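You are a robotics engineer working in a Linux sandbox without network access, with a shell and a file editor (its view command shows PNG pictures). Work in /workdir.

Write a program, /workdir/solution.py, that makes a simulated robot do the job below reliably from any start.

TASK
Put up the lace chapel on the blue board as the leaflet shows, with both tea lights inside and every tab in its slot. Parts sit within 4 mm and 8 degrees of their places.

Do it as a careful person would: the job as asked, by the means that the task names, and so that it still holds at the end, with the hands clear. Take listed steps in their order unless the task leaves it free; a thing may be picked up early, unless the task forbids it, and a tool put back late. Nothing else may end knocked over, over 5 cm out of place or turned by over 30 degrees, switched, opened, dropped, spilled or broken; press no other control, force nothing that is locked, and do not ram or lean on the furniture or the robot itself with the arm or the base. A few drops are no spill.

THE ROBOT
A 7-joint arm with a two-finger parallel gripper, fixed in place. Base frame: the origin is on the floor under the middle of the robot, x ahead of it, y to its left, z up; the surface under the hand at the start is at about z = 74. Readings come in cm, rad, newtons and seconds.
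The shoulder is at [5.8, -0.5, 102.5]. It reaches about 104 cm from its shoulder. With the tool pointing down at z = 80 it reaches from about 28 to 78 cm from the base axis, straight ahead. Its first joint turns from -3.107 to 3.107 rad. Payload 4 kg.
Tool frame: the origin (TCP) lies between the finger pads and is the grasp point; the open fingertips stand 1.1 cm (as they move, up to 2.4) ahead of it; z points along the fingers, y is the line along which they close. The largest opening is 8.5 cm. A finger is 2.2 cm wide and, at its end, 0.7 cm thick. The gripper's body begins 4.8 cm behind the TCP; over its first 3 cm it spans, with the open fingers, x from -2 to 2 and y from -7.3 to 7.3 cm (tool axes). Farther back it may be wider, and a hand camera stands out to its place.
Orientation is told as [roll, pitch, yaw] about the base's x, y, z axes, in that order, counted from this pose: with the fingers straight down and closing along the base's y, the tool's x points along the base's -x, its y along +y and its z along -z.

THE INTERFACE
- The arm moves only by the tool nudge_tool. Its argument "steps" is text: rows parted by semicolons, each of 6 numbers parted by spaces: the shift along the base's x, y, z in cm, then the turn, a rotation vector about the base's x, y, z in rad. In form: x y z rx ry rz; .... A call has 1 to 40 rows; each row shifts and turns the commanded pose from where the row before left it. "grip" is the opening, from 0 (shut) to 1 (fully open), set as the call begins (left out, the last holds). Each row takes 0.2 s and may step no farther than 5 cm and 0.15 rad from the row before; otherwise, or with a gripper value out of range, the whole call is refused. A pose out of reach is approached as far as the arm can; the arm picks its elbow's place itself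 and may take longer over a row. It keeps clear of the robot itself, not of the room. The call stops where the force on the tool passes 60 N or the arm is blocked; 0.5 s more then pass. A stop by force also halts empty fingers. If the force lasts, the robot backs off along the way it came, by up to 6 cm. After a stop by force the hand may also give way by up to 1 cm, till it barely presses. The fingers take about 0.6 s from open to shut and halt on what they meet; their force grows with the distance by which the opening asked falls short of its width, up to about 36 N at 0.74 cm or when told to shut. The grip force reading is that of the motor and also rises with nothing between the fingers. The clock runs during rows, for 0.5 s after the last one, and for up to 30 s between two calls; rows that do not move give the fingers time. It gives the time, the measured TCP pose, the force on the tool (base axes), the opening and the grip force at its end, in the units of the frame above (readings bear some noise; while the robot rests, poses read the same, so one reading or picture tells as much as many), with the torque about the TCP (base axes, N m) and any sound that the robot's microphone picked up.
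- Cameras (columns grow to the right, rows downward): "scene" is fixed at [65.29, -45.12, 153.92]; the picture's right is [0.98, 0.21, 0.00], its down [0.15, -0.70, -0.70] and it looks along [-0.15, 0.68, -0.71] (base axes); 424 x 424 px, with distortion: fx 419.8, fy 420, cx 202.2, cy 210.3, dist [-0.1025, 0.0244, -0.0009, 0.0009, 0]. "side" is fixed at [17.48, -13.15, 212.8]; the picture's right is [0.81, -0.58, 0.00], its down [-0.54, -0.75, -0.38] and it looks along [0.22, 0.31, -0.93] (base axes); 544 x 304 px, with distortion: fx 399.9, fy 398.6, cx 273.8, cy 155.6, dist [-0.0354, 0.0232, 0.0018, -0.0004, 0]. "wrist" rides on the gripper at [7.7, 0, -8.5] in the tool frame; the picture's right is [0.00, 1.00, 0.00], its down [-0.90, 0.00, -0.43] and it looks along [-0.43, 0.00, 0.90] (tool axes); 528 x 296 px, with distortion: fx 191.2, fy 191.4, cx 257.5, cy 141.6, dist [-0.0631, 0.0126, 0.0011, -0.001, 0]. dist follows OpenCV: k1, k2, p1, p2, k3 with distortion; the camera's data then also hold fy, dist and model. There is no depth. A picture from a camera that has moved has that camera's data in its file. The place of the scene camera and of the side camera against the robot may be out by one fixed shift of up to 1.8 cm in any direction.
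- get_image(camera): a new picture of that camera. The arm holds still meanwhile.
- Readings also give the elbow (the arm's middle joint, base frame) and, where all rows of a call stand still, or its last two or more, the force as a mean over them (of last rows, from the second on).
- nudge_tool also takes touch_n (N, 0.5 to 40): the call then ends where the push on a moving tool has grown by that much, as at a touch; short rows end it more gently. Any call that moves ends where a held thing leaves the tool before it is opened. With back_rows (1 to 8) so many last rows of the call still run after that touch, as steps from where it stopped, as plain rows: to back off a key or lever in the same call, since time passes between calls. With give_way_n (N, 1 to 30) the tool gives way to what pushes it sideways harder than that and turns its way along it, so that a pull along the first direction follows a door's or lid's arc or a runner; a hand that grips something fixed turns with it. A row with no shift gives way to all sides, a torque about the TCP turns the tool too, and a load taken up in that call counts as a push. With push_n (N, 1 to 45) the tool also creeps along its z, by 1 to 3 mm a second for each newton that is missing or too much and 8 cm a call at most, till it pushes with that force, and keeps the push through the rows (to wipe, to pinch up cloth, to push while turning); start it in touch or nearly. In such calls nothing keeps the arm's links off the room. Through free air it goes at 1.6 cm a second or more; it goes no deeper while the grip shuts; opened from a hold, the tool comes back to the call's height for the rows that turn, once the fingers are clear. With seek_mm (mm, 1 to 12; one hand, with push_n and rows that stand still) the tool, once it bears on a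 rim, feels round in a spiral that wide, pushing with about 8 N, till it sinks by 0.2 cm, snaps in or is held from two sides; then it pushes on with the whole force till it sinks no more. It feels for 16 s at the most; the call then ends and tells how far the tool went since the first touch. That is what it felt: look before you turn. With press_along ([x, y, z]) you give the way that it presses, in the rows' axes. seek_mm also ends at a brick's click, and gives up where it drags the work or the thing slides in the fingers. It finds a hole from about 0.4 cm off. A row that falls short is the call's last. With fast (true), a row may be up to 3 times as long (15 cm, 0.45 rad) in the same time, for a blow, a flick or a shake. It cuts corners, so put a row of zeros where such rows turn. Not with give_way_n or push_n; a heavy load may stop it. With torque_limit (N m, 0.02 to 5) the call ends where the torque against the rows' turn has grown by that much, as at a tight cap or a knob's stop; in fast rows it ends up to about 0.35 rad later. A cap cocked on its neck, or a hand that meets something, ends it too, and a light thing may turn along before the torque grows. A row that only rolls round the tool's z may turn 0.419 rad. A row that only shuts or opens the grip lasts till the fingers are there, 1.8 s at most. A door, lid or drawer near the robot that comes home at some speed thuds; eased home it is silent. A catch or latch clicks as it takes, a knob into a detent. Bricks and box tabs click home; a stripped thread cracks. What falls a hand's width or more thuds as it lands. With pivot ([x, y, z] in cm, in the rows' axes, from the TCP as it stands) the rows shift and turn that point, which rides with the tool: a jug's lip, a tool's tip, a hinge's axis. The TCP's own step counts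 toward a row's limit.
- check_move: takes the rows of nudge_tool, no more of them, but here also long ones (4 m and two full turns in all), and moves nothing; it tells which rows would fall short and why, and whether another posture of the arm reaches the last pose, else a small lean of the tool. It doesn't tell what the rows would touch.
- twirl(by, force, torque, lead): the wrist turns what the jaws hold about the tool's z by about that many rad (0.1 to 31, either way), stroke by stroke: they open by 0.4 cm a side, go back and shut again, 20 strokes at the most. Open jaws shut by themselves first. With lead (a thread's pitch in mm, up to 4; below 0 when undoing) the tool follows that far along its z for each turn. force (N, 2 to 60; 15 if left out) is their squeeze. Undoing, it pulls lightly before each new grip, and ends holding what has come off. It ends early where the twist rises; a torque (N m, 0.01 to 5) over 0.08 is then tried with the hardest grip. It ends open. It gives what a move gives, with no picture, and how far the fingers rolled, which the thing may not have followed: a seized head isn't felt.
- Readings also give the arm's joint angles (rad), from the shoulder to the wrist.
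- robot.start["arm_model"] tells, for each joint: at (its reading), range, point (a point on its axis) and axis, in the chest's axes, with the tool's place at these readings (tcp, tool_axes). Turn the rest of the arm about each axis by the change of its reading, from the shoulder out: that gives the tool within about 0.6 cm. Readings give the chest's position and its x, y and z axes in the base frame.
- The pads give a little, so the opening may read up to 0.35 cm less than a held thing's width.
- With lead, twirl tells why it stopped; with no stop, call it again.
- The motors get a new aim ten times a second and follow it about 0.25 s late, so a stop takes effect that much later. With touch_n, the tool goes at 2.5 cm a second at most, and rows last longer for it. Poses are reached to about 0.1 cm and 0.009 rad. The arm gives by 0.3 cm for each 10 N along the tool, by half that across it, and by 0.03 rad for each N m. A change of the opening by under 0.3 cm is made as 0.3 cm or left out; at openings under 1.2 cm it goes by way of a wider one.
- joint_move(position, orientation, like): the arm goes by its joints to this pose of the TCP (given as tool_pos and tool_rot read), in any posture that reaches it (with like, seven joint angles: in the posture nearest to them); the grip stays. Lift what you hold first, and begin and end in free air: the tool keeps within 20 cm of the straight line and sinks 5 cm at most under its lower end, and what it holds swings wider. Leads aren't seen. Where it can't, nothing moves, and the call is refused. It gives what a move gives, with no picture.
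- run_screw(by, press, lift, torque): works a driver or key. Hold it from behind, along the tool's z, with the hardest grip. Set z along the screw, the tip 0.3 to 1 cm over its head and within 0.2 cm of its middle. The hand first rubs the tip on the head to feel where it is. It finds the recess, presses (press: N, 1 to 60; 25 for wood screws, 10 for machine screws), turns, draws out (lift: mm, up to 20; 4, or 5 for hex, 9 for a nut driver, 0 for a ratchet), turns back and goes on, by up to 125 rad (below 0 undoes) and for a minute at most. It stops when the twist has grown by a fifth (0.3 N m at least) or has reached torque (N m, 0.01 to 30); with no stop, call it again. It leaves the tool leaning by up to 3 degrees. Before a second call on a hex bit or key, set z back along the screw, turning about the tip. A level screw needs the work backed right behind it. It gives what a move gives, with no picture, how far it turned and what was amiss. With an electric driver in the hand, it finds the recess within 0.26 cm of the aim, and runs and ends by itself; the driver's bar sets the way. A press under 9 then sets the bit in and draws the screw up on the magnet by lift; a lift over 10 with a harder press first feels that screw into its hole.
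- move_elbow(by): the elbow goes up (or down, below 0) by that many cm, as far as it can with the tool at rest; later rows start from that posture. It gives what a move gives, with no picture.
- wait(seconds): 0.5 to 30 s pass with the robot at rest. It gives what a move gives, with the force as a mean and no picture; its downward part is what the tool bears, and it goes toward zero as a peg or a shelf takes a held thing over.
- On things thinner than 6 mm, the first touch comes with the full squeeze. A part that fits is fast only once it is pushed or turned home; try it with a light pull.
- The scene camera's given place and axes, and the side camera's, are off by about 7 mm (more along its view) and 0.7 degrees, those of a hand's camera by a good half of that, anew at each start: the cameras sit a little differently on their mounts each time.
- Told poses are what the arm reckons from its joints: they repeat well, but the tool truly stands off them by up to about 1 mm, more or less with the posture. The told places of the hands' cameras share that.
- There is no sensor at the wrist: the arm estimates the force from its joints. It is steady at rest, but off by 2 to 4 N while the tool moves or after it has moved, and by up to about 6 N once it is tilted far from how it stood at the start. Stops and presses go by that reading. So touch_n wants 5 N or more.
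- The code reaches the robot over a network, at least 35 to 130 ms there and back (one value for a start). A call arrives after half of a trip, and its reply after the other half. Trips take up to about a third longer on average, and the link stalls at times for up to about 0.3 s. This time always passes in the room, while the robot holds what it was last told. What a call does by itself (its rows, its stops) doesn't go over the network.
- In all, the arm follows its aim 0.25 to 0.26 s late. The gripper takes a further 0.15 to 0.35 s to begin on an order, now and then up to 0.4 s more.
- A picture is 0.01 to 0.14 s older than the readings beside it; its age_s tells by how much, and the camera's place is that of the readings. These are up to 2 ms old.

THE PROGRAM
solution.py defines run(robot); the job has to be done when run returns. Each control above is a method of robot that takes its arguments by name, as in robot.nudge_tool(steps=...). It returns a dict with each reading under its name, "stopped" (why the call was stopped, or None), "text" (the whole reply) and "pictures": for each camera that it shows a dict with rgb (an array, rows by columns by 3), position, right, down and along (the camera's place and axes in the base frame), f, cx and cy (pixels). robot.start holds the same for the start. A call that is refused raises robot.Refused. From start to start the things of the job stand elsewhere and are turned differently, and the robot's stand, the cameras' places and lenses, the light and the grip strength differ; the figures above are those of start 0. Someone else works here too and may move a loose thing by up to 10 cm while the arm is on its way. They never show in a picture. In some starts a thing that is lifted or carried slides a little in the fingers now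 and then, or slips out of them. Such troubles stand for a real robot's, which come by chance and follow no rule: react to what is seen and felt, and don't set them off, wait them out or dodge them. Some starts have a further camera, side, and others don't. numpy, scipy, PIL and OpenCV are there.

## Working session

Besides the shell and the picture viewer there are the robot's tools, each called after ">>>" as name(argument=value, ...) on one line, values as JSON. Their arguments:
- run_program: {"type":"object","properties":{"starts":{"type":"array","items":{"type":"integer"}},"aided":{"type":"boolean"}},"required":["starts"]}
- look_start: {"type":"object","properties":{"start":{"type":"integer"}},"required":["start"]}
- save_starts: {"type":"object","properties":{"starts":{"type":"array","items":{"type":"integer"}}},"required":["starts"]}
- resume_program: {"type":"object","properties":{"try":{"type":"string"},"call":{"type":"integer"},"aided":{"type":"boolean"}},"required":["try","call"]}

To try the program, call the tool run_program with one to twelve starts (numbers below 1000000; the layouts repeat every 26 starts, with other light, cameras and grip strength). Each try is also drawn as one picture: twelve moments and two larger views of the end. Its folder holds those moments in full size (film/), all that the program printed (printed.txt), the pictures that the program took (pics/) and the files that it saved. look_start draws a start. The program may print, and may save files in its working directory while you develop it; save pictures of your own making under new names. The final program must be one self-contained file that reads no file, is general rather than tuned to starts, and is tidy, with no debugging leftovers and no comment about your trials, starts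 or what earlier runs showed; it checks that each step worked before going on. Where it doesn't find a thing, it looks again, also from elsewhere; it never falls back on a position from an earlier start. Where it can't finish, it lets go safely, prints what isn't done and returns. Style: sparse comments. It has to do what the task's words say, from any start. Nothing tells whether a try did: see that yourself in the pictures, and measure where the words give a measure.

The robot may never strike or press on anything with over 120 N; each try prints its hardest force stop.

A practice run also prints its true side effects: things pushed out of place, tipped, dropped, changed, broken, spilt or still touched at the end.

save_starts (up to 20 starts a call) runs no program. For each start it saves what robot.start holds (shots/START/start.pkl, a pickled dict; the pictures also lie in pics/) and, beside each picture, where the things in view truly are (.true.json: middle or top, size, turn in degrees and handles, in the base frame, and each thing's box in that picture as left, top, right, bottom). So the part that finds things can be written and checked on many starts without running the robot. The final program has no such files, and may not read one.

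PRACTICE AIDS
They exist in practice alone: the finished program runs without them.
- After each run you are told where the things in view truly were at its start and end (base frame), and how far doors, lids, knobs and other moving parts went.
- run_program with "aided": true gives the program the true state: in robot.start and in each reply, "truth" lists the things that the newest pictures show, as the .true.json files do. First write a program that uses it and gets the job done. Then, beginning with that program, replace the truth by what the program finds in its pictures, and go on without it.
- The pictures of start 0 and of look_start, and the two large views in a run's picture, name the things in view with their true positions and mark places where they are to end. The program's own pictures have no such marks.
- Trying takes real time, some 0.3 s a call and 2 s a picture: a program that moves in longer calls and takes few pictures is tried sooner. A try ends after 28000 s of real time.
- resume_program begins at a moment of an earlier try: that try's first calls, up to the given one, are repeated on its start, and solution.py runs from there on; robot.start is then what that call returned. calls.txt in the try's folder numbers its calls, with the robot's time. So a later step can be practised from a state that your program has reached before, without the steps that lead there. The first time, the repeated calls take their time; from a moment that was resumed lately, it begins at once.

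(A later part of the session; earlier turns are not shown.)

View /workdir/runs/041_start532/film.png

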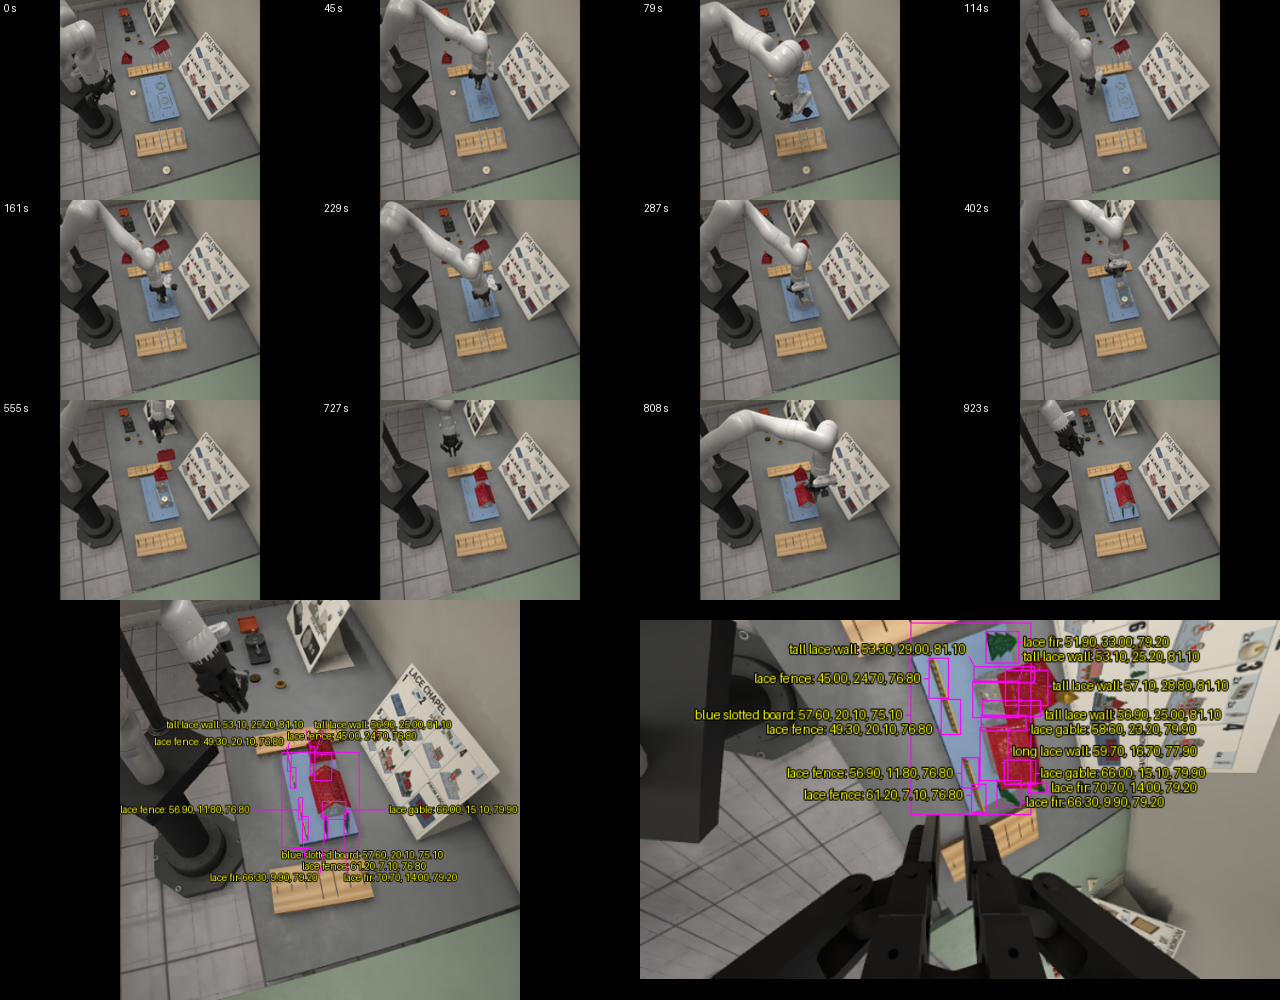

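```bash
cd /workdir && sed -n 621,1180p solution.py
```

```text
def spread(tangents):
    return tangents[:, :2].T @ tangents[:, :2]


Fit = namedtuple('Fit', 'pose count support share')
LEVEL, ANY = (0, 1, 5), range(6)  # the ways in which a pose may change


def refine(views, kind, T, slots=(), focus=None, reaches=(0.9, 0.5, 0.25), prior=0.01, free=LEVEL):
    """Fits a thing's pose to its edges. Tells how many edge points agree, how many of them
    in the least sure direction, and what share that is of those in sight."""
    free = np.eye(6)[[i for i in free if (kind, i) != ('tea light', 5)]]
    x, stiffness = np.zeros(len(free)), prior * np.diag(free @ np.repeat([1, 150 if kind in PLATES else 5], 3))

    def pose(x):
        return T @ moved(np.eye(4), x @ free)

    def misfit(x):
        U = pose(x)
        return np.concatenate([m.misfit(U) for m in marks])

    for reach in reaches:
        marks = [m for view in views for m in find_marks(view, kind, pose(x), reach, slots)]
        weights = np.concatenate([m.weights if focus is None else m.weights / (1 + norm(m.points - focus, axis=1) / 6)
                                  for m in marks])
        for scale in np.geomspace(reach, reach / 4, 5):
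            error = misfit(x)
            trust = weights / np.sqrt(1 + (error / scale) ** 4)
            slope = np.array([(misfit(x + 1e-4 * e) - error) / 1e-4 * trust for e in np.eye(len(x))])
            x -= np.linalg.solve(slope @ slope.T + stiffness, slope @ (error * trust) + stiffness @ x)
    agree = np.concatenate([m.tangents for m in marks])[abs(misfit(x)) < 0.6 * reach]
    expected = spread(np.concatenate([m.expected for m in marks]))
    share = eigvalsh(spread(agree) + np.eye(2), expected + np.eye(2))[0]
    return Fit(pose(x), len(agree), eigvalsh(spread(agree))[0], share)


def calibrate(views, T, slots):
    """Fits the camera's error on its mount, and the board's pose, to views of the board's slots.
    Also tells what share of the slots' points agree with the result."""
    x = np.zeros(9)

    def mount(x):
        return shift(x[3:6]) @ turn(x[6:])

    for reaches in ((1.5, 0.9, 0.5, 0.25), (0.5, 0.25), (0.25,)):
        marks = []
        for view in views:
            view.pose = view.told @ mount(x)
            seen = refine([view], 'board', T @ flat(*x[:3]), slots, reaches=reaches, free=(0, 1, 2, 5)).pose
            marks += find_marks(view, 'board', seen, 0.25, slots)[1:]
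        fit = least_squares(lambda x: np.concatenate([m.misfit(T @ flat(*x[:3]), m.view.told @ mount(x)) for m in marks]
                                                     + [x[3:6] / 20, x[6:] * 2]), x, loss='soft_l1', f_scale=0.03)
        x = fit.x
    return (abs(fit.fun) < 0.05).sum() / (50 + sum(len(m.expected) for m in marks)), mount(x), T @ flat(*x[:3])


# ---------------------------------------------------------------- finding a part in any attitude

def free_seats(things, kinds):
    taken = [thing.base for thing in things]
    return [seat for plate in things for seat in plate.seats if seat.kind in kinds and seat not in taken]


def open_slots(things):
    return [seat.bodies[0] for seat in free_seats(things, PANELS)]


def evidence(view, kind, things):
    """1 where a pixel looks like a part of this kind that is not among the things, -1 where it is bare, else 0."""
    def cover(*kinds):
        return grown(view.draw([body for thing in things if thing.kind in kinds for body in
                                ([carry(thing.pose, hull('spire'))] if thing.kind == 'spire' else thing.bodies)]))

    layers, covered = view.layers, cover('leaflet', *HEIGHT)
    light = cv2.GaussianBlur(layers['light'], (0, 0), 0.7)
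    warm = cv2.GaussianBlur(layers['r'] - layers['b'], (0, 0), 0.7) / (3 * light + 0.1)
    sure = ~view.fingers
    slots = grown(view.draw([slot[4:] for slot in open_slots(things)]))
    rings = view.draw([carry(seat.pose, circle(2.9, 0.2)) for plate in things for seat in plate.seats
                       if seat.kind == 'tea light'])
    if kind == 'fence':
        blue = view.decks & cover('board') & (1 - covered)
        shown = np.select([cover('narrow rack', 'wide rack') > 0, blue > 0], [layers['gold'], ramp(warm, -0.02, 0.03)],
                          layers['yellow'] * grown(layers['gold'], 15))
        explained = cover(kind, 'leaflet', 'tea light', 'roof', 'spire') | rings
    elif kind in ('fir', 'roof', 'spire'):
        shown = layers['green' if kind == 'fir' else 'red']
        explained = cover('leaflet', *([kind] if kind == 'fir' else ['roof', 'spire']))
    else:
        if kind == 'tea light':
            tint, sign = ramp(warm, 0.17, 0.14), ramp(warm, 0.025, 0.05)
        else:
            rough = cv2.GaussianBlur(abs(light - cv2.medianBlur(light, 5)), (0, 0), 1.3) / np.sqrt(light + 0.1)
            tint = ramp(warm, 0.14, 0.1) * ramp(light, 0.45, 0.65)
            sign = 1 - grown(ramp(rough / (np.median(rough[sure]) + 1e-4), 3, 1.8))
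        decks = 1 - grown(1 - view.decks)
        shown = tint * ramp(warm, -0.09, -0.05) * np.maximum.reduce([sign, ramp(light, 1.4, 1.7), decks]) * (1 - slots)
        sure, explained = sure & (cover(*PLATES) == decks), covered
    shown = cv2.morphologyEx((shown * (1 - explained)).astype(np.float32), cv2.MORPH_CLOSE,
                             np.ones([9 if kind == 'fence' else 5] * 2))
    return cv2.GaussianBlur(sure * (shown * (1 - explained) - (1 - shown) * (1 - (covered | slots))), (0, 0), 0.6)


def mark_evidence(views, kind, things):
    for view in views:
        view.decks = view.draw([thing.bodies[0][4:] for thing in things if thing.kind in PLATES])
        view.hide([body for thing in things if thing.kind in ('roof', 'spire', 'leaflet') for body in thing.bodies])
        view.layers[kind] = evidence(view, kind, things)


def rim_marks(view, T, kind, reach):
    """Finds the outermost change of colour across each point of a silhouette where the evidence for the part ends."""
    points, tangents, across = silhouette(view, T, kind)
    spots, along, across = carry(T, points), tangents @ T[:3, :3].T, across @ T[:3, :3].T
    offsets = np.arange(-reach - 0.28, reach + 0.29, 0.04)
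    *colours, found = [np.nan_to_num(profiles(view, view.layers[layer], spots, along, across, offsets, 0.25))
                       for layer in ('r', 'g', 'b', kind)]
    change = norm(ndimage.gaussian_filter1d(colours, 1.2, order=1, mode='nearest'), axis=0)
    peaks = (change * (change == ndimage.maximum_filter1d(change, 5)))[:, 7:-7]
    peaks *= (np.maximum(found[:, :-14], found[:, 4:-10]) > 0.1) & (found[:, 14:] < -0.3)
    peaks = peaks > 0.004 + 0.5 * peaks.max(1, keepdims=True)
    seen = spots + across * offsets[-8 - peaks[:, ::-1].argmax(1), None]
    visible = (abs(found[:, len(offsets) // 2 + 7]) > 0.3) & ~view.sunk(spots)
    return Marks(view, points, tangents, seen, visible, peaks.any(1))


def overlap(views, kind, T):
    """How well a part's silhouettes coincide with the evidence near them, from 0 to 1."""
    common, either = 0, 300
    for view in views:
        bodies = Thing(kind, T).bodies
        for body in bodies:
            body[view.sunk(body), 2] = TABLE + DECK
        inside, found = view.draw(bodies), view.layers[kind]
        common += found[inside > 0].clip(0).sum()
        either += found[grown(inside, 25) > 0].clip(0).sum() - found[inside > 0].clip(None, 0).sum()
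    return common / either


class Volume:
    """The views' evidence for a part, less that of earlier views, gathered on a grid of cells round a point."""

    def __init__(self, views, earlier, kind, things, centre, span):
        self.cell = max(0.25, span / 100)
        self.origin, self.middle = np.r_[centre[:2] - span, TABLE - 1], middle(kind)
        self.points = 0.94 * (cloud(kind) - self.middle)
        shape = (np.array([2 * span, 2 * span, 24]) / self.cell).astype(int)
        grid = np.moveaxis(np.indices(shape, np.float32), 0, -1)
        grid *= self.cell
        grid += self.origin

        def mean(group, points):
            return sum(np.nan_to_num(v.read(v.layers[kind], points)) * ~v.sunk(points) / len(group) for v in group)

        self.values = piecemeal(lambda slab: mean(views, slab) - np.maximum(mean(earlier, slab), 0), grid, 3)
        self.values[(grid[..., 2] < TABLE - 0.2) | (norm(grid[:, :, :1, :2], axis=-1) < 22)] = -2
        lonely = KDTree(clouds(things)[:, :2]).query(grid[:, :, :1, :2])[0]
        self.values[(lonely > 12) & (grid[..., 2] > TABLE + 11) | (lonely > 35)] = -2

        def fill(body, margin, value):
            box = tuple(map(slice, self.index(body.min(0) - 1), self.index(body.max(0) + 1)))
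            self.values[box][outside(body, grid[box]) < margin] = value

        for thing in things:
            for body in thing.bodies:
                fill(body, *((-0.2, -2) if thing.kind in PLATES else (0.02, -0.3)))
        for slot in open_slots(things):
            fill(slot, 0.25, 0.1)

    def index(self, points):
        return np.clip(np.rint((points - self.origin) / self.cell).astype(int), 0, np.array(self.values.shape) - 1)

    def score(self, turns, middles, stride=1):
        index = self.index(self.points[::stride] @ np.swapaxes(turns, -1, -2) + middles[..., None, :])
        return self.values[index[..., 0], index[..., 1], index[..., 2]].mean(-1)

    def guesses(self, level=None):
        """Poses that suit the evidence, from random ones that are improved step by step; flat ones if at a level."""
        random = np.random.default_rng(0)
        odds = np.maximum(ndimage.uniform_filter(np.maximum(self.values, 0) ** 3, 9), 1e-12).ravel()
        cells = np.unravel_index(random.choice(len(odds), 40000, p=odds / odds.sum()), self.values.shape)
        middles, turns = self.origin + self.cell * np.transpose(cells), Rotation.random(40000, random).as_matrix()
        stride, free = len(self.points) // 50 + 1, np.isin(ANY, LEVEL if level else ANY)
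        if level:
            middles[:, 2] = level + THICK / 2
            turns = Rotation.from_rotvec(random.uniform(-PI, PI, (40000, 1)) * Z).as_matrix() @ turn(PI / 2 * X)[:3, :3]
        for keep, rounds, size in ((3000, 30, 0.7), (600, 100, 0.4), (150, 200, 0.2)):
            scores = piecemeal(lambda i: self.score(turns[i], middles[i], stride), np.arange(len(turns)), 3000)
            best = np.argsort(-scores)[:keep]
            turns, middles, stride = turns[best], middles[best], stride if keep > 150 else 1
            scores = self.score(turns, middles, stride)
            for _ in range(rounds):
                step = size * free * random.normal(size=(keep, 6)) * random.random((keep, 6)) ** 2
                tried = Rotation.from_rotvec(step[:, 3:] * 0.6).as_matrix() @ turns, middles + 2 * step[:, :3]
                new = self.score(*tried, stride)
                up = new > scores
                turns[up], middles[up], scores[up] = tried[0][up], tried[1][up], new[up]
        return [shift(spot) @ turn(Rotation.from_matrix(R).as_rotvec()) @ shift(-self.middle)
                for spot, R in zip(middles, turns)]


def apart(kind, A, B):
    """How far a part's corners lie apart in two poses, whichever way round it is."""
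    return min(norm(carry(A, hull(kind)) - carry(T, hull(kind)), axis=1).max() for T in B @ symmetries(kind))


def oddness(kind, T, things):
    """Above 0 for a pose in which a part would float or be sunk into a plate."""
    points = carry(T, cloud(kind))
    sunk = np.zeros(len(points), bool)
    for plate in [thing for thing in things if thing.kind in PLATES]:
        sunk |= (abs(carry(inv(plate.pose), points)) < np.r_[PLATES[plate.kind], DECK] - 0.4).all(1)
        for seat in [seat for seat in plate.seats if seat.kind in PANELS]:
            sunk &= (abs(carry(inv(seat.pose), points))[:, :2] > [PANELS[seat.kind][0][0] + 0.35, 0.5]).any(1)
    support = min(points[:, 2].min() - TABLE, KDTree(clouds(things)).query(points)[0].min())
    return min(1.5, 0.05 * sunk.sum()) + 0.5 * (support > 1.5)


def find_fallen(views, earlier, kind, things, centre, span=18, hints=()):
    """A score, over 1 for a clear sighting, and the likeliest pose of a part that is not among the things.
    What already showed in the earlier views is something else."""
    mark_evidence(views, kind, things)
    volume = Volume(views, earlier, kind, things, centre, span)
    pivot = shift(np.concatenate(pieces(kind)).max(0) * Z / 2)
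    seats = [seat.pose for seat in free_seats(things, [kind])]

    def fitted(T):
        T, count, _, share = refine(views, kind, T, reaches=(0.8, 0.5, 0.3, 0.2, 0.15), prior=0.3, free=ANY)
        score = share * min(1, count / 80) + overlap(views, kind, T)
        if kind == 'tea light':
            score *= 0.8 + 0.4 * np.mean([np.nan_to_num(view.read('yellow', carry(T, [2.4 * Z]))) for view in views])
        score += 0.25 * any(apart(kind, T, seat) < 0.5 for seat in seats)
        score -= oddness(kind, T, things) + overlap(earlier, kind, T)
        return score, T

    def best(poses, count):
        guesses = []
        for T in sorted(poses, key=lambda T: oddness(kind, T, things) - overlap(views, kind, T)):
            if len(guesses) < count and all(apart(kind, T, other) > 0.8 for other in guesses):
                guesses.append(T)
        first = max(map(fitted, guesses), key=itemgetter(0))
        turned = [first[1] @ pivot @ turn(quarters * PI / 2 * Y) @ inv(pivot) for quarters in range(4)]
        return max([first, *map(fitted, turned)], key=itemgetter(0))

    found = [best([*volume.guesses(), *hints, *[raised(T, 0.9) for T in seats]], 6)]
    found += [fitted(T) for T in seats if overlap(views, kind, T) > 0.2]
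    if kind in PANELS:
        found.append(best(volume.guesses(TABLE) + volume.guesses(TABLE + DECK), 3))
    return max(found, key=itemgetter(0))


def grounded(kind, T, things):
    """A measured pose, set right where the part nearly stands in a slot or lies on the table and the decks."""
    if kind in PANELS and abs(T[2, 1]) < 0.7:
        for seat in free_seats(things, [kind]):
            twist, error = seat_error(seat, T)
            if (abs(error) < [1.5, 0.3, 1, 0.12, 0.4, 0.1]).all():
                return seat.pose @ moved(twist, error * [1, 0, 1, 0, 1, 0])
        return T
    if kind == 'tea light' and abs(T[2, 2]) < 0.98:
        T = T @ turn(np.arctan2(T[2, 1], T[2, 0]) * Z)
    points = np.r_[dotted(outline(kind), 0.1)[0], cloud(kind)] if kind in PANELS else cloud(kind)
    points, pivot = carry(T, points) - (kind in PANELS) * THICK / 2 * Z, carry(T, middle(kind))
    decks = [outside(thing.bodies[0][4:, :2], points[:, :2]) < 0 for thing in things if thing.kind in PLATES]
    room = np.minimum(points[:, 2] - TABLE - DECK * np.any(decks, 0), 0.35)
    lever = np.c_[np.ones(len(points)), np.cross(points - pivot, Z)[:, :2] * (kind in PANELS)]
    fit = linprog(X, np.r_[-lever, lever], np.r_[room, np.full(len(room), 0.35)], bounds=(-1, 1))
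    if not fit.success or room.min() == 0.35:
        return T
    return shift(pivot + fit.x[0] * Z) @ turn(np.r_[fit.x[1:], 0] * (kind in PANELS)) @ shift(-pivot) @ T
< truncated lines 272-287 >
...m = self.pose

    def take(self, reply):
        self.pose = shift(reply['tool_pos']) @ turn(Rotation.from_euler('xyz', reply['tool_rot']).as_rotvec()) @ DOWN
        self.force, self.opening = np.array(reply['force'], float), reply['grip_width']
        self.angles = np.array(reply['joint angles'])

    def look(self):
        return View(self.robot.get_image(camera='wrist')['pictures']['wrist'], self.opening, self.mount)

    def unwind(self, T):
        """Goes to a pose by the joints, so that the elbow ends up."""
        orientation = Rotation.from_matrix((T @ DOWN)[:3, :3]).as_euler('xyz')
        self.take(self.robot.joint_move(position=T[:3, 3].tolist(), orientation=orientation.tolist(),
                                        like=np.insert(joints(T)[0], 2, 0).tolist()))
        self.aim = self.pose

    def lift_elbow(self):
        if abs(self.angles[2]) > 0.5:
            self.take(self.robot.move_elbow(by=30))
            self.aim = self.pose

    def follow(self, path, pace=4.5, opening=None, touch=None, free=True):
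        """Moves through the poses, by at most `pace` a row; tells whether a touch ended the move."""
        rows = []
        for A, B in zip([self.aim] + path, path):
            step = gap(A, B)
            count = max(1, int(np.ceil(max(norm(step[:3]) / pace, norm(step[3:]) / 0.14))))
            rows += [step / count] * count
        options = {} if opening is None else {'grip': opening / 8.5}
        if touch:
            options['touch_n'] = touch
        for chunk in np.array_split(rows, (len(rows) + 39) // 40):
            steps = '; '.join(' '.join(f'{v:.5f}' for v in row) for row in chunk)
            reply = self.robot.nudge_tool(steps=steps, **options)
            self.take(reply)
            self.aim, reason = reduce(moved, chunk, self.aim), reply['stopped']
            if 'out of reach' in reply['text'] and away(self.aim, self.pose) > (2.5 if free and not touch else 0.3):
                reason = reason or 'a pose was out of reach'
            if self.least_opening and self.opening < self.least_opening:
                reason = 'the part left the tool'
            if reason:
                self.aim = self.pose
                if 'left the tool' in reason and not self.least_opening:
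                    return self.follow(path, pace, opening, touch, free)
                if 'as was asked' in reason:
                    return True
                raise (Dropped if 'left the tool' in reason else Trouble)(reason.split(';')[0])
        error = gap(path[-1], self.pose)
        self.aim = moved(path[-1], error * (0 if not free else 1 if norm(error[:3]) > 0.5 else 0.2))
        return False

    def grip(self, opening):
        self.follow([self.aim] * 3, opening=opening, free=False)

    def steer(self, goal, point):
        """The aim that brings a point of the tool over its place at `goal`, allowing for the arm's present error."""
        error = carry(self.aim, point) - carry(self.pose, point)
        return shift(np.clip(error, -0.12, 0.12) * [0.8, 0.8, 0]) @ goal

    def press(self, goal, point, beyond=0.35):
        """Sinks in small steps till something bears the tool; gives the height that is left over the goal."""
        rest, height = self.force[2], self.aim[2, 3] - goal[2, 3]
        while height > -beyond:
            height -= 0.2
            self.follow([self.steer(raised(goal, height), point)], free=False)
            lag, push = self.pose[2, 3] - self.aim[2, 3], self.force[2] - rest
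            if push > 8 or (push > 3 and lag > 0.2) or lag > 0.35:
                break
        return self.pose[2, 3] - goal[2, 3]


# ---------------------------------------------------------------- choosing grasps

# The tool's pose in the held part's frame, the widths shut and open, how far the hand comes and goes along its
# fingers, a cost, and where the hand stands as it shuts, if the part only then swings into that pose.
Grip = namedtuple('Grip', 'pose width opening run cost onset', defaults=(0, 0, np.eye(4)))
SCOOP_LEANS = (0, 0.45, -0.45)
# Where the fingertips hold a sloping side from its lower edge, and how far that side is off the upright.
EAVES = {'roof': ((0, 3.3, 1.65), PI / 4), 'spire': ((0, 2.85, 1.55), 0.46)}
# Tilts in which a part can be let go on the table, each with the cost of ending there; roof and spire fall upright.
TABLE_RESTS = {'tea light': [(0, 2), (PI / 2, np.inf)], 'spire': [(0, 2), (0.4, 5), (1.87, np.inf)],
               'roof': [(0, 2), (1.15, 8)]}


def jaw(kind):
    """A part's width between the pads, and the opening that goes round it."""
    return {'tea light': (3.55, 5.2), 'spire': (1.45, 3.2)}.get(kind, (THICK, 1.3))


def closing(kind, width):
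    """The openings to ask for in turn; a hard or sudden squeeze spoils a tea light, or a panel held by its edges."""
    tender = kind == 'tea light' or kind in PANELS and width > THICK
    return [width + 0.3, width - 0.02, width - 0.35] if tender else [0]


def symmetries(kind):
    count = {'tea light': 16, 'spire': 4}.get(kind, 2)
    return np.array([turn(2 * PI * i / count * Z) for i in range(count)])


@lru_cache(None)
def grasps(kind):
    """Tool poses in a part's frame, and a cost for each."""
    poses, costs = [], []
    for lean in np.radians([*np.arange(-45, 46, 7.5), -3.5, 3.5]):
        dip = 1.1 * abs(np.sin(lean))
        if kind == 'tea light':
            tips = [(-np.sin(lean), 0.55 + dip, 0, 0)]
        elif kind == 'spire':
            tips = [(-0.8 * np.sin(lean), 6.9 + 0.4 * dip, yaw, 0) for yaw in np.arange(0.5, 4) * PI / 8]
        elif kind == 'roof':
            tips = [(-np.sin(lean), 5.05 + dip, 0, 0)]
        else:
            offsets = {'long wall': (0, 1.5, 3), 'fence': (0, 0.8, 1.6), 'fir': (0, 0.5, 1)}.get(kind, (0, 1))
            depths = {min(depth, HEIGHT[kind] - TAB - 0.45 - dip) for depth in (3.9, 3.2, 2.5, 1.8)}
            tips = [(x - 0.46 * depth * np.sin(lean), HEIGHT[kind] - depth, 0,
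                     0.6 * abs(x) + 1.5 * (max(depths) - depth))
                    for x in {sign * x for x in offsets for sign in (1, -1)} for depth in depths]
        for x, z, yaw, cost in tips:
            G = turn(yaw * Z) @ shift([x, 0, z]) @ turn(lean * Y) @ DOWN @ shift(-tip_length(jaw(kind)[0]) * Z)
            inside = carry(inv(G), cloud(kind))
            if (inside[:, 2] > -3.5 - np.clip(abs(inside[:, 0]) - 2.5, 0, 4)).all():
                poses.append(G)
                costs.append(cost + 2 * abs(lean) + 2 * lean ** 2)
    return np.array(poses), np.array(costs)


def crowding(room):
    return 2 * np.maximum(0, 1.2 - room) ** 2 + 60 * np.maximum(0, 0.4 - room)


class Access:
    """What it costs to have the hand at one place in each grasp, depending on which neighbours stand there."""

    def __init__(self, spot, fixed, changing):
        self.poses = spot.pose @ symmetries(spot.kind)[:, None] @ grasps(spot.kind)[0]
        self.shape, poses = self.poses.shape[:2], self.poses.reshape(-1, 4, 4)
        corners = np.array([(10.2, 0, -9, 1), (8.5, 0, -14.4, 1), (-6.5, 0, -8.4, 1)])
        self.base = (20 * np.maximum(0, np.maximum(strain(poses), strain(raised(poses, 5))))
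                     + 0.3 * np.maximum(0, strain(raised(poses, 15))) + awkwardness(poses)
                     + 10 * np.maximum(0, TABLE + DECK + 1.5 - (poses[:, 2] @ corners.T).min(1)))
        usable = self.base < self.base.min() + 40

        def room(thing):
            points = carry(thing.pose, cloud(thing.kind))
            points = points[norm((points - spot.pose[:3, 3])[:, :2], axis=1) < 25]
            if thing.kind == 'spire':
                points = np.concatenate([points - d * Z for d in range(0, 9)])
            distances = np.zeros(len(poses))
            distances[usable] = clearance(poses[usable], jaw(spot.kind)[1], points)
            return distances - (thing.kind == 'leaflet')

        self.room = np.min([room(thing) for thing in fixed if thing is not spot.root], 0)
        self.rooms = {thing: room(thing) for thing in changing if thing is not spot}
        self.costs = lru_cache(None)(self.costs)

    def costs(self, present):
        room = np.min([self.room] + [self.rooms[thing] for thing in present if thing in self.rooms], 0)
        return (self.base + crowding(room)).reshape(self.shape)


def plan(parts, seats, fixed):
    """The next transfer in the easiest order for a step: the part, the grip, its seat and its turn there."""
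    picks = {part: Access(part, fixed, parts) for part in parts}
    puts = {seat: Access(seat, fixed + parts, seats) for seat in seats}

    @lru_cache(None)
    def best(left, filled):
        options = []
        for part, seat in product(parts, seats):
            if part in left and seat not in filled and part.kind == seat.kind:
                pick, put = picks[part].costs(left), puts[seat].costs(filled)
                total = pick.min(0) + put.min(0) + grasps(part.kind)[1]
                g = total.argmin()
                first, second = symmetries(part.kind)[[pick[:, g].argmin(), put[:, g].argmin()]]
                grip = Grip(first @ grasps(part.kind)[0][g], *jaw(part.kind), cost=total[g])
                neighbours = sum(norm(other.pose[:3, 3] - part.pose[:3, 3]) < 4 for other in [*left, *fixed]
                                 if other.kind in PANELS) - 1
                options.append((total[g] + 2 * (neighbours > 1) + best(left - {part}, filled | {seat})[0],
                                part, grip, seat, second @ first.T))
        return min(options, key=itemgetter(0), default=(0,))

    return best(frozenset(parts), frozenset())[1:]


def pinches(kind):
    """Grips across a panel's edges, from every side, to several depths, and also a little askew."""
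    pad = np.array(list(product(np.linspace(-1.1, 1.1, 45), [0], np.linspace(-2.2, 0, 45))))
    styles = [(0.2, 0), (0.4, 0), (0.7, 0), (1.1, 0), (0.2, 0.22), (0.2, -0.22)]
    for (width, spot), angle, (depth, skew) in product(PINCHES[kind], np.radians(np.arange(9, 360, 18)), styles):
        frame = shift([spot, 0, HEIGHT[kind] / 2]) @ turn(PI / 2 * Y) if kind == 'long wall' else shift(spot * Z)
        R = turn(angle * X) @ turn(PI / 2 * Z) @ DOWN
        levels = pad @ R[1, :3] * np.sign(R[1, 2])
        contact = pad[abs(levels.max() - levels - depth - abs(skew) * width / 2 + 0.07) < 0.08].mean(0)
        G = frame @ turn(skew * Z) @ shift(0.07 * np.sign(R[1, 2]) * Y) @ R @ shift(-tip_length(width) * Z - contact)
        if clearance(G, width + 1.4, cloud(kind))[0] > 0.3 and abs(R[1, 2]) > 3 * abs(skew):
            yield Grip(G, width, width + 1.4, 5, 4 + 0.4 * norm(frame[:3, 3] - middle(kind)) + 15 * abs(skew)
                       + (2.7 - 1.5 * R[1, 2] ** 2) / depth + 20 * (kind == 'fir' and spot == TAB))


def scoops(kind):
    """Grips by the faces with the fingers aslant to them, one finger reaching under the panel's end."""
    tip = tip_length(THICK)
    for lean, depth, slant in product(SCOOP_LEANS, (1.1, 1.7), (-0.62, -0.35, 0.35, 0.62)):
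        reach = outline(kind) @ turn(lean * Y)[:3, 2]
        end = outline(kind)[reach > reach.max() - 0.01].mean(0)
        edge, aside = (tip - depth) * Z, depth * np.tan(slant) / 2 + 0.15 * np.sign(slant)
        yield Grip(shift(end) @ turn(lean * Y) @ DOWN @ shift(-edge), THICK, 2.5, 5, 11 - 3 * depth + 4 * abs(slant),
                   shift(edge) @ turn(slant * X) @ shift(aside * Y - edge))


@lru_cache(None)
def rescue_grips(kind):
    """Grips for a part in any attitude."""
    width, opening = jaw(kind)
    tip, usual = shift(tip_length(width) * Z), list(zip(*grasps(kind)))
    if kind in PANELS:
        half = np.array(PANELS[kind])
        for side, lean, z, depth in product((1, -1), (0.78, 1), np.arange(2.6, HEIGHT[kind] - 0.8), (1.2, 2)):
            x = np.interp(z + 0.5, half[:, 1], half[:, 0]) - depth
            usual.append((shift([side * x, 0, z]) @ turn(side * lean * Y) @ DOWN @ inv(tip), 9 - 1.5 * depth))
        for side in (1, -1):
            usual.append((shift([side * max(0, half[-1, 0] - 0.7), 0, HEIGHT[kind] - 2]) @ DOWN @ inv(tip), 7))
    else:
        usual += [(G @ tip @ turn(lean * Y) @ inv(tip) @ shift(-0.6 * Z), cost + 3)
                  for G, cost in usual for lean in (-0.2, 0.2) if G[2, 2] > -0.8]
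        if kind == 'tea light':
            usual += [(shift(1.8 * Z) @ DOWN @ G, cost) for G, cost in usual]
        elif kind == 'spire':
            usual += [(shift(7.8 * Z) @ turn(lean * Y) @ DOWN @ shift([x, 0, depth]) @ inv(tip), 8 - 3 * depth)
                      for lean, x, depth in product((0.95, 1.2, 1.45, 1.7), (0, 0.5), (0.5, 0.8))]
    grips = [Grip(G, width, opening, 5, cost) for G, cost in usual]
    if kind in EAVES:
        spot, slope = EAVES[kind]
        grips += [Grip(shift(spot) @ turn(slope * X) @ turn(lean * Y) @ shift(-tip_length(THICK) * Z), THICK, 1.3, 5, 6)
                  for lean in (0, 0.5, -0.5)]
    return grips + [*scoops(kind), *pinches(kind)] if kind in PANELS else grips


def effort(poses, width, opening, things):
    """What it costs to take or leave a part at each of these poses, coming and going along the fingers."""
    stages = [poses @ shift(-d * Z) for d in (0, 2.5, 5)]
    stages += [raised(stages[-1], 5), raised(poses, 3)]
    tilt = np.arccos(np.clip(-poses[:, 2, 2], -1, 1))
    plates = [thing for thing in things if thing.kind in PLATES]
    floor = np.min([headroom(poses, size, plates) for size in (width, opening)], 0)
    costs = (20 * np.max([strain(stage).clip(0) for stage in stages], 0) + awkwardness(poses)
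             + 2 * tilt ** 2 + 100 * (tilt > 1.25) - 300 * floor.clip(None, 0))
    usable = costs < 60
    points = clouds([thing for thing in things if thing.kind not in PLATES])
    points = points[norm(points - poses[:, :3, 3].mean(0), axis=1) < 14 + 2.5 * (points[:, 2] - TABLE)]
    costs[usable] += crowding(np.min([clearance(stage[usable], opening, points) for stage in stages]
                                     + [clearance(poses[usable], width, points)], 0))
    return np.where(usable, costs, 1000)


def efforts(kind, T, grips, things, taking):
    """The effort for a part at one pose, for each of its turns and each grip."""
    blocks = []
    for (width, opening), group in groupby(grips, itemgetter(1, 2)):
        tools = T @ symmetries(kind)[:, None] @ [grip.pose @ grip.onset if taking else grip.pose for grip in group]
        opening = opening if taking else loosened(width, opening)
        blocks.append(effort(tools.reshape(-1, 4, 4), width, opening, things).reshape(tools.shape[:2]))
    return np.concatenate(blocks, 1)


def loosened(width, opening):
    return 1.3 if width == THICK else opening


def overhangs(kind, things):
    """Places on the decks where a panel can lie with its end over the edge, ready to be scooped."""
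    tree, grips, options = KDTree(clouds([thing for thing in things if thing.kind not in PLATES])), [*scoops(kind)], []
```

```bash
cd /workdir && sed -n 1181,1520p solution.py
```

```text
    for plate, side, lean in product([thing for thing in things if thing.kind in PLATES], range(4), SCOOP_LEANS):
        out, half = np.roll(PLATES[plate.kind], side)
        lying = turn(PI / 2 * Z) @ turn(PI / 2 * X) @ turn(-lean * Y) @ shift(-middle(kind))
        inset = max(0.6, carry(lying, outline(kind))[:, 0].max() - 2.6)
        for along in np.linspace(2.5 - half, half - 2.5, int(half)):
            spot = turn(side * PI / 2 * Z) @ shift([out - inset, along, DECK + THICK / 2])
            place = Thing('deck', spot @ lying, plate)
            if tree.query(carry(place.pose, cloud(kind)))[0].min() > 1:
                cost = (efforts(kind, place.pose, grips, things, True) + [grip.cost for grip in grips]).min()
                options.append((cost - 0.3 * min(8, tree.query(carry(place.pose, middle(kind)))[0]), place))
    chosen = []
    for cost, place in sorted(options, key=itemgetter(0)):
        if cost < 60 and all(apart(kind, place.pose, other.pose) > 5 for other in chosen):
            chosen.append(place)
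    return chosen[:10]


def shunning(poses, tried):
    return sum(8 * (norm(poses - T, axis=(-2, -1)) < 1.2) for T in tried)


def plan_rescue(part, rests, things, shunned):
    """The first transfer in the easiest chain that takes a part to a seat of its own, by way of other resting places.
    Each rest is a place and what it costs to end there; the shunned tool poses have been tried."""
    kind, turns, grips = part.kind, symmetries(part.kind), rescue_grips(part.kind)
    own = np.array([grip.cost for grip in grips])
    loose = np.array([grip.width != THICK for grip in grips]) * (1000 if kind == 'fir' else 30)
    tools = part.pose @ turns[:, None] @ [grip.pose for grip in grips]
    start = efforts(kind, part.pose, grips, things, True) + own + shunning(tools, shunned)
    leave = np.array([efforts(kind, raised(place.pose, 0.9 * (place.kind == 'deck')), grips, things, False)
                      + loose * (place.kind in PANELS) for place, _ in rests])
    values = np.array([value for _, value in rests], float)
    onward = (leave.min(1) + values[:, None]).min(0) + own
    for r in np.flatnonzero(np.isinf(values)):
        values[r] = 6 + (efforts(kind, rests[r][0].pose, grips, things, True) + onward).min()
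    total = start.min(0) + leave.min(1) + values[:, None]
    r, g = np.unravel_index(total.argmin(), total.shape)
    first, second = turns[start[:, g].argmin()], turns[leave[r, :, g].argmin()]
    return grips[g]._replace(pose=first @ grips[g].pose, cost=total[r, g]), rests[r][0], second @ first.T


def lies_flat(part):
    return part.kind in PANELS and abs(part.pose[2, 1]) > 0.85


def touches(part, way, plates):
    """Poses from which the shut fingers can move a part: on its face if it lies flat, else behind it."""
    body, centre = carry(part.pose, cloud(part.kind)), carry(part.pose, middle(part.kind))
    tip, heading = shift(-tip_length(0) * Z), np.arctan2(way[1], way[0])
    if lies_flat(part):
        face = shift(centre + THICK / 2 * Z) @ DOWN
        return [face @ turn(yaw * Z) @ turn(lean * Y) @ shift(1.1 * np.sign(lean) * X) @ tip
                for yaw in np.arange(12) * PI / 6 for lean in (0, 0.3, -0.3, 0.6, -0.6)]
    lane = body[abs((body - centre) @ np.cross(way, Z)) < 0.8]
    spot = centre + (((lane - centre) @ way).min() - 1.9) * way + max(TABLE + 0.03 - centre[2], -1) * Z
    poses = np.array([shift(spot) @ turn((heading + quarters * PI / 2) * Z) @ DOWN @ tip for quarters in range(4)])
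    while headroom(np.array([shift(d * way) @ poses[0] for d in range(6)]), 0, plates).min() < 0.15:
        poses = raised(poses, 0.04)
    return [T for T in poses if T[2, 3] - tip_length(0) < lane[:, 2].max()]


def plan_slide(part, things, area, shunned):
    """The cost and the poses of a stroke with shut fingers that slides a part to where it is easier to take."""
    body, centre = carry(part.pose, cloud(part.kind)), carry(part.pose, middle(part.kind))
    plates, options = [thing for thing in things if thing.kind in PLATES], [(np.inf,)]
    level = unit(np.cross(part.pose[:3, 1] + 0.1 * part.pose[:3, 2], Z))
    grips = rescue_grips(part.kind)
    own, slack = [grip.cost for grip in grips], 0.5 if lies_flat(part) else 1
    choices = (range(8), (2, 4, 7), (0, 0.7, -0.7)) if lies_flat(part) else (range(0, 8, 2), (2, 3.6), [0])

    def move(step, spin):
        return shift(centre + step) @ turn(spin * Z) @ shift(-centre)

    for eighths, length, spin in product(*choices):
        way = carry(turn(eighths * PI / 4 * Z), level)
        swept = np.array([carry(move(s * length * way, s * spin), body) for s in np.linspace(0, 1, 30)])
        free = np.array([outside(piece, swept) for thing in things for piece in thing.bodies])
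        ends, starts = np.array([centre, centre + (length + 0.5) * way])[:, :2], touches(part, way, plates)
        if not starts or ((free[:, 0] > 0.3) & (free.min(1) < -0.03)).sum() > 3 or outside(area, ends[1]) > -0.5:
            continue
        stroke = np.array([move(s * (length + slack) * way, 1.35 * s * spin) @ starts for s in np.linspace(0, 1, 4)])
        costs = np.max([effort(poses, 0, 0, things) for poses in stroke], 0) + shunning(stroke[-1], shunned)
        after = efforts(part.kind, move(length * way, spin) @ part.pose, grips, things, True) + own
        brink = any(outside(plate.bodies[0][4:, :2], ends).prod() < 0 for plate in plates)
        options.append((costs.min() + min(after.min() + length, 80 - length) + 4 * abs(spin) + 12 * brink,
                        *stroke[:, costs.argmin()]))
    return min(options, key=itemgetter(0))


# ---------------------------------------------------------------- the job

WANTED = [('board', 1, 0.55), ('narrow rack', 1, 0.6), ('wide rack', 1, 0.6), ('spire', 1, 0.62), ('roof', 1, 0.42),
          ('tea light', 2, 0.72)]
OVERVIEWS = [[(70, 30, 30), (20, 30, 30), (-30, 30, 30), (-45, 38, 50), (-10, 38, 50), (25, 38, 50), (60, 38, 50)],
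             [(85, 30, 40), (45, 50, 55), (45, 25, 26), (5, 50, 55), (-5, 25, 26), (-30, 50, 55), (-65, 30, 40)]]


def offsets(grip):
    """Where else to try a slot, along and across it, the likeliest first."""
    doubt = np.array((0.06, 0.06) if not grip.run else (0.15, 0.05) if grip.width == THICK else (0.05, 0.2))
    grid = 0.09 * np.array(list(product(range(-6, 7), repeat=2)))
    odds = norm(grid / doubt, axis=1)
    return [(0, 0)] + [grid[i] for i in np.argsort(odds, kind='stable')[1:] if odds[i] < 3.1]


def overview(azimuth, tilt, radius=42):
    return (shift(SHOULDER) @ turn(np.radians(azimuth) * Z) @ shift([radius, 0, 26]) @ turn(-np.radians(tilt) * Y)
            @ turn(PI * Z) @ DOWN @ shift(-CAMERA))


def viewpoints(point, obstacles, count, distance=26):
    """Tool poses that show a point from directions as unlike each other as the arm and the room allow."""
    azimuth = np.arctan2(point[1], point[0] - SHOULDER[0])
    ways = np.concatenate([circle(np.sin(a), np.cos(a), 12) for a in np.radians([3, 25, 40, 52])])
    hands = np.array([turn(azimuth * Z) @ turn(-tilt * Y) @ turn((PI + spin) * Z) @ DOWN @ shift(-CAMERA)
                      for spin in (0, 0.8, -0.8, 1.6, -1.6) for tilt in (0, 0.35, 0.7, -0.3)])
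    poses = (np.array([shift(point + distance * way) for way in ways])[:, None] @ hands).reshape(-1, 4, 4)
    x, y, z = (inv(poses @ LENS) @ np.r_[point, 1])[:, :3].T
    poses = poses[(abs(x) < 0.9 * z) & (abs(y + 0.3 * z) < 0.22 * z) & (strain(poses) < -0.5)]
    poses = poses[clearance(poses, 5.2, obstacles) > 3]
    if not len(poses):
        return []
    eyes, chosen = (poses @ LENS)[:, :3, 3], [0]
    while len(chosen) < count:
        chosen.append(norm(eyes[:, None] - eyes[chosen], axis=-1).min(1).round(1).argmax())
    return [poses[i] for i in [0] + sorted(set(chosen) - {0}, key=lambda i: joints(poses[i])[0][5])]


def low_way(poses, hold, things, area):
    """Bends a way round or closely over the things, so that a tea light carried along it cannot fall far."""
    points, ends = clouds(things), (np.array(poses)[[0, -1]] @ hold)[:, :3, 3]
    grid = KDTree(np.mgrid[-10:100:1.5, -90:90:1.5].reshape(2, -1).T)
    tops = np.array([points[near, 2].max(initial=TABLE + DECK) - TABLE
                     for near in KDTree(points[:, :2]).query_ball_point(grid.data, 4.3)])
    beyond = abs(norm(grid.data - SHOULDER[:2], axis=1) - 50) - 20
    toll = 1 + (tops - 5).clip(0) ** 2 + 4 * (outside(area, grid.data) + 1).clip(0) ** 2 + beyond.clip(0) ** 2
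    first, *cells = grid.query(ends[:, :2])[1]
    before = dijkstra(grid.sparse_distance_matrix(grid, 3.5).multiply(toll).tocsr(), True, first, True)[1]
    while cells[0] != first:
        cells.insert(0, before[cells[0]])
    spots, path = [ends[0, :2], *grid.data[cells[1:-1]], ends[1, :2]], []
    for spot, i in zip(spots, np.linspace(0, len(poses) - 1, len(spots)).round().astype(int)):
        T = shift(np.r_[spot, TABLE + DECK + 2] - (poses[i] @ hold)[:3, 3]) @ poses[i]
        options = np.array([raised(T, h) for h in np.arange(0, 12, 0.25)])
        under = points[norm(points[:, :2] - spot, axis=1) < 3.4, 2].max(initial=TABLE)
        clear = ((clearance(options, jaw('tea light')[0], points) > 1) & ((options @ hold)[:, 2, 3] > under + 1.1)
                 & (strain(options) < 0.5))
        if not clear.any():
            return None
        path.append(options[clear.argmax()])
    return [raised(T, max(A[2, 3], B[2, 3]) - T[2, 3]) for A, B in zip(path, path[1:]) for T in (A, B)]


class Job:
    def __init__(self, robot):
        self.arm = Arm(robot)
        self.things, self.first_views = [], []
        self.board = self.area = None
        self.held = self.hold = self.grip = None

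    def occupant(self, seat):
        return next((thing for thing in self.things if thing.base is seat), None)

    def empty_slots(self, plate):
        return [seat for seat in plate.seats if seat.kind in PANELS and not self.occupant(seat)]

    def room_along(self, path, points):
        room = min(clearance(path, 5.2, points).min(), headroom(np.array(path), 5.2, []).min())
        if self.held:
            body = cloud(self.held.kind)
            low, high = body.min(0) - 2.5 * Z, body.max(0)
            for T in path:
                local = carry(inv(T @ self.hold), points)
                room = min(room, norm(local - np.clip(local, low, high), axis=1).min(),
                           carry(T @ self.hold, body)[:, 2].min() - TABLE)
        return room

    def go_over(self, goal, above=0, opening=None):
        """Rises, and crosses to a pose over the goal; gives the way down from there."""
        points, start, routes = clouds(self.things), self.arm.aim, []
        if self.held and self.held.kind == 'tea light':
            path = low_way([start, *swing(start, goal, self.arm.angles[4:]), goal], self.hold, self.things, self.area)
            if path:
                down = column(goal, max(path[-1][2, 3], goal[2, 3] + min(above, 4)))[::-1]
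                self.arm.follow(path + down[:1])
                return down
        for top in np.arange(max(goal[2, 3] + above, TABLE + 18), max(goal[2, 3] + above + 1, TABLE + 50), 2):
            up, down = column(start, top), column(goal, top)[::-1]
            across = [up[-1]] + swing(up[-1], down[0], self.arm.angles[4:]) + [down[0]]
            routes.append((self.room_along(across, points), up[1:-1] + across, down))
            if routes[-1][0] > 2.5:
                break
        _, path, down = max(routes, key=itemgetter(0))
        self.arm.follow(path)
        self.arm.lift_elbow()
        if opening is not None and abs(opening - self.arm.opening) > 0.2:
            self.arm.grip(opening)
        return down

    def descend(self, down, height):
        """Follows a way down to a height over its end."""
        end = column(down[-1], down[-1][2, 3] + height)[-1]
        self.arm.follow([T for T in down if end[2, 3] + 0.5 < T[2, 3] < self.arm.aim[2, 3]] + [end])

    def survey(self):
        arm, views, calibrated = self.arm, [], False
        for stations in OVERVIEWS:
            views += self.look_round(stations)
            missing = self.identify(views, [self.board] * calibrated)
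            if self.board and not calibrated:
                calibrated = any(self.calibrate() for _ in range(3))
                for view in views:
                    view.pose = view.told @ arm.mount
                missing = self.identify(views, [self.board] * calibrated)
            if calibrated and not missing:
                break
        else:
            raise Trouble('not found: ' + ', '.join(missing or ["the board's slots"]))
        for rack in [thing for thing in self.things if thing.seats and thing is not self.board]:
            self.inspect(rack, views)
        self.mark_area()
        self.first_views = views
        for kind in HEIGHT:
            mark_evidence(views, kind, self.things)

    def mark_area(self):
        """Notes the stretch of table on which the things of the job stand."""
        near = [thing for thing in self.things
                if thing.kind != 'leaflet' or norm(thing.pose[:3, 3] - self.board.pose[:3, 3]) < 40]
        points = clouds(near)[:, :2]
        self.area = points[ConvexHull(points).vertices]

    def look_round(self, stations):
        views = []
        self.arm.follow(column(self.arm.aim, TABLE + 38), opening=0)
        for station in stations:
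            with suppress(self.arm.robot.Refused):
                self.arm.unwind(overview(*station))
                views.append(self.arm.look())
        return views

    def look_at(self, point, count, distance=26):
        views = []
        for station in viewpoints(point, clouds(self.things), count, distance):
            with suppress(Trouble):
                self.go_over(station)
                views.append(self.arm.look())
        return views

    def identify(self, views, known=()):
        """Finds everything in the views; gives the kinds that are missing."""
        self.things = [*known] + [Thing('leaflet', T) for score, T in detect(views, 'leaflet', (45, 0), 90, 4)
                                  if score > 0.38 and unit(T[:2, 3]) @ T[:2, 1] > 0.4]
        missing = []
        for kind, count, least in WANTED[len(known):]:
            found = detect(views, kind, (40, 0), 85, count + 4)
            found = [T for score, T in found if score > least and self.vacant(T[:3, 3]) and norm(T[:2, 3]) < 105]
            missing += [kind] * (len(found) < count)
            self.things += [Thing(kind, refine(views, kind, T).pose) for T in found[:count]]
        self.board = next((thing for thing in self.things if thing.kind == 'board'), None)
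        self.things += [Thing(seat.kind, np.eye(4), seat) for rack in self.things if rack is not self.board
                        for seat in rack.seats]
        return missing

    def inspect(self, rack, views):
        """Settles a rack's place, and which end is which, from close by."""
        near = self.look_at(rack.pose[:3, 3] + 4 * Z, 4, 32)
        for view in near:
            view.hide([carry(thing.pose, hull(thing.kind)) for thing in self.things if thing.kind in ('roof', 'spire')])
        T = detect(near or views, rack.kind, rack.pose[:2, 3], 12)[0][1]
        fit = refine(near or views, rack.kind, T)
        rack.local = fit.pose

    def vacant(self, point, but=None):
        for thing in self.things:
            if thing is not but and not thing.base:
                local, body = carry(inv(thing.pose), point)[:2], cloud(thing.kind)[:, :2]
                if (local > body.min(0) - 1).all() and (local < body.max(0) + 1).all():
                    return False
        return True

    def calibrate(self):
        """Measures the camera's mount against the board; tells whether that worked."""
        views, board, points = [], self.board, clouds(self.things)
        stations = [(0, 24, 0), (0, 11, -2.1), (0, 11, -1), (-7, 16, -0.5), (0, 11, 0), (7, 16, 0.5), (0, 11, 1),
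                    (0, 11, 2.1)]
        for x, height, spin in stations:
            spot = carry(board.pose, [x, 0, height])
            T = shift(spot) @ turn((np.arctan2(spot[1], spot[0] - SHOULDER[0]) + PI + spin) * Z) @ DOWN
            T = next((U for U in column(T, TABLE + 36) if clearance(U, 1.3, points)[0] > 2.5), None)
            if T is not None:
                path = swing(self.arm.aim, T, self.arm.angles[4:]) + [T]
                self.arm.follow(path if clearance(path, 1.3, points).min() > 2.5 else self.go_over(T))
                self.arm.lift_elbow()
                views.append(self.arm.look())
        T = detect(views, 'board', board.pose[:2, 3], 12)[0][1]
        fits = [calibrate(views, U, self.empty_slots(board)) for U in T @ symmetries('board')]
        share, mount, board.local = max(fits, key=itemgetter(0))
        if share > 0.55:
            self.arm.mount = mount
        return share > 0.55

    def sight(self, thing, views, focus=None, support=0):
        """Updates a thing's pose from the views, also if it has been moved; tells whether it was seen."""
        if not views:
            return False
        kind, slots, old = thing.kind, self.empty_slots(thing), thing.pose
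        screens = [carry(other.pose, hull(other.kind)) for other in self.things if other is not thing
                   and other.kind in (HEIGHT if kind in PLATES else ('roof', 'spire'))]
        if self.held:
            body = hull(self.held.kind)
            screens.append(carry(self.arm.pose @ self.hold, np.r_[body, body - 1.5 * Z]))
        for view in views:
            view.hide(screens)
        fit = refine(views, kind, old, slots, focus, (0.35, 0.25), 0.3)
        if fit.share < 0.65 or fit.count < 10:
            guesses = [old] + [min(T @ symmetries(kind), key=lambda U: norm(gap(old, U)[3:]))
                               for score, T in detect(views, kind, old[:2, 3], 12, 3, old[2, 3])
                               if score > 0.2 and (kind in PLATES or thing.base or self.vacant(T[:3, 3], thing))]
            others = [refine(views, kind, T, slots, focus) for T in guesses]
            fit = max([fit] + [other for other in others if other.support > 2.5 and other.count > fit.count + 3],
                      key=lambda option: option.count * option.share)
        if fit.share < 0.5 / len(views) ** 0.2 or fit.count < 10 or fit.support < support - 0.01:
            return False
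        thing.local = inv(thing.base.pose) @ fit.pose if thing.base else fit.pose
        return True

    def locate(self, thing):
        """Finds a thing from where the hand is, or else from elsewhere."""
        if self.sight(thing, [self.arm.look()]):
            return
        here, points, views = self.arm.aim, clouds(self.things), []
        stations = [here @ shift(side * 9 * Y) for side in (1, -1)] + viewpoints(thing.pose[:3, 3], points, 5, 38)
        for station in stations:
            if strain(station) < 0 and self.room_along([station], points) > 2.5:
                self.go_over(station)
                views = views[-3:] * (not self.held) + [self.arm.look()]
                if self.sight(thing, views, support=2.5):
                    return
        thing.astray = thing.kind not in PLATES
```

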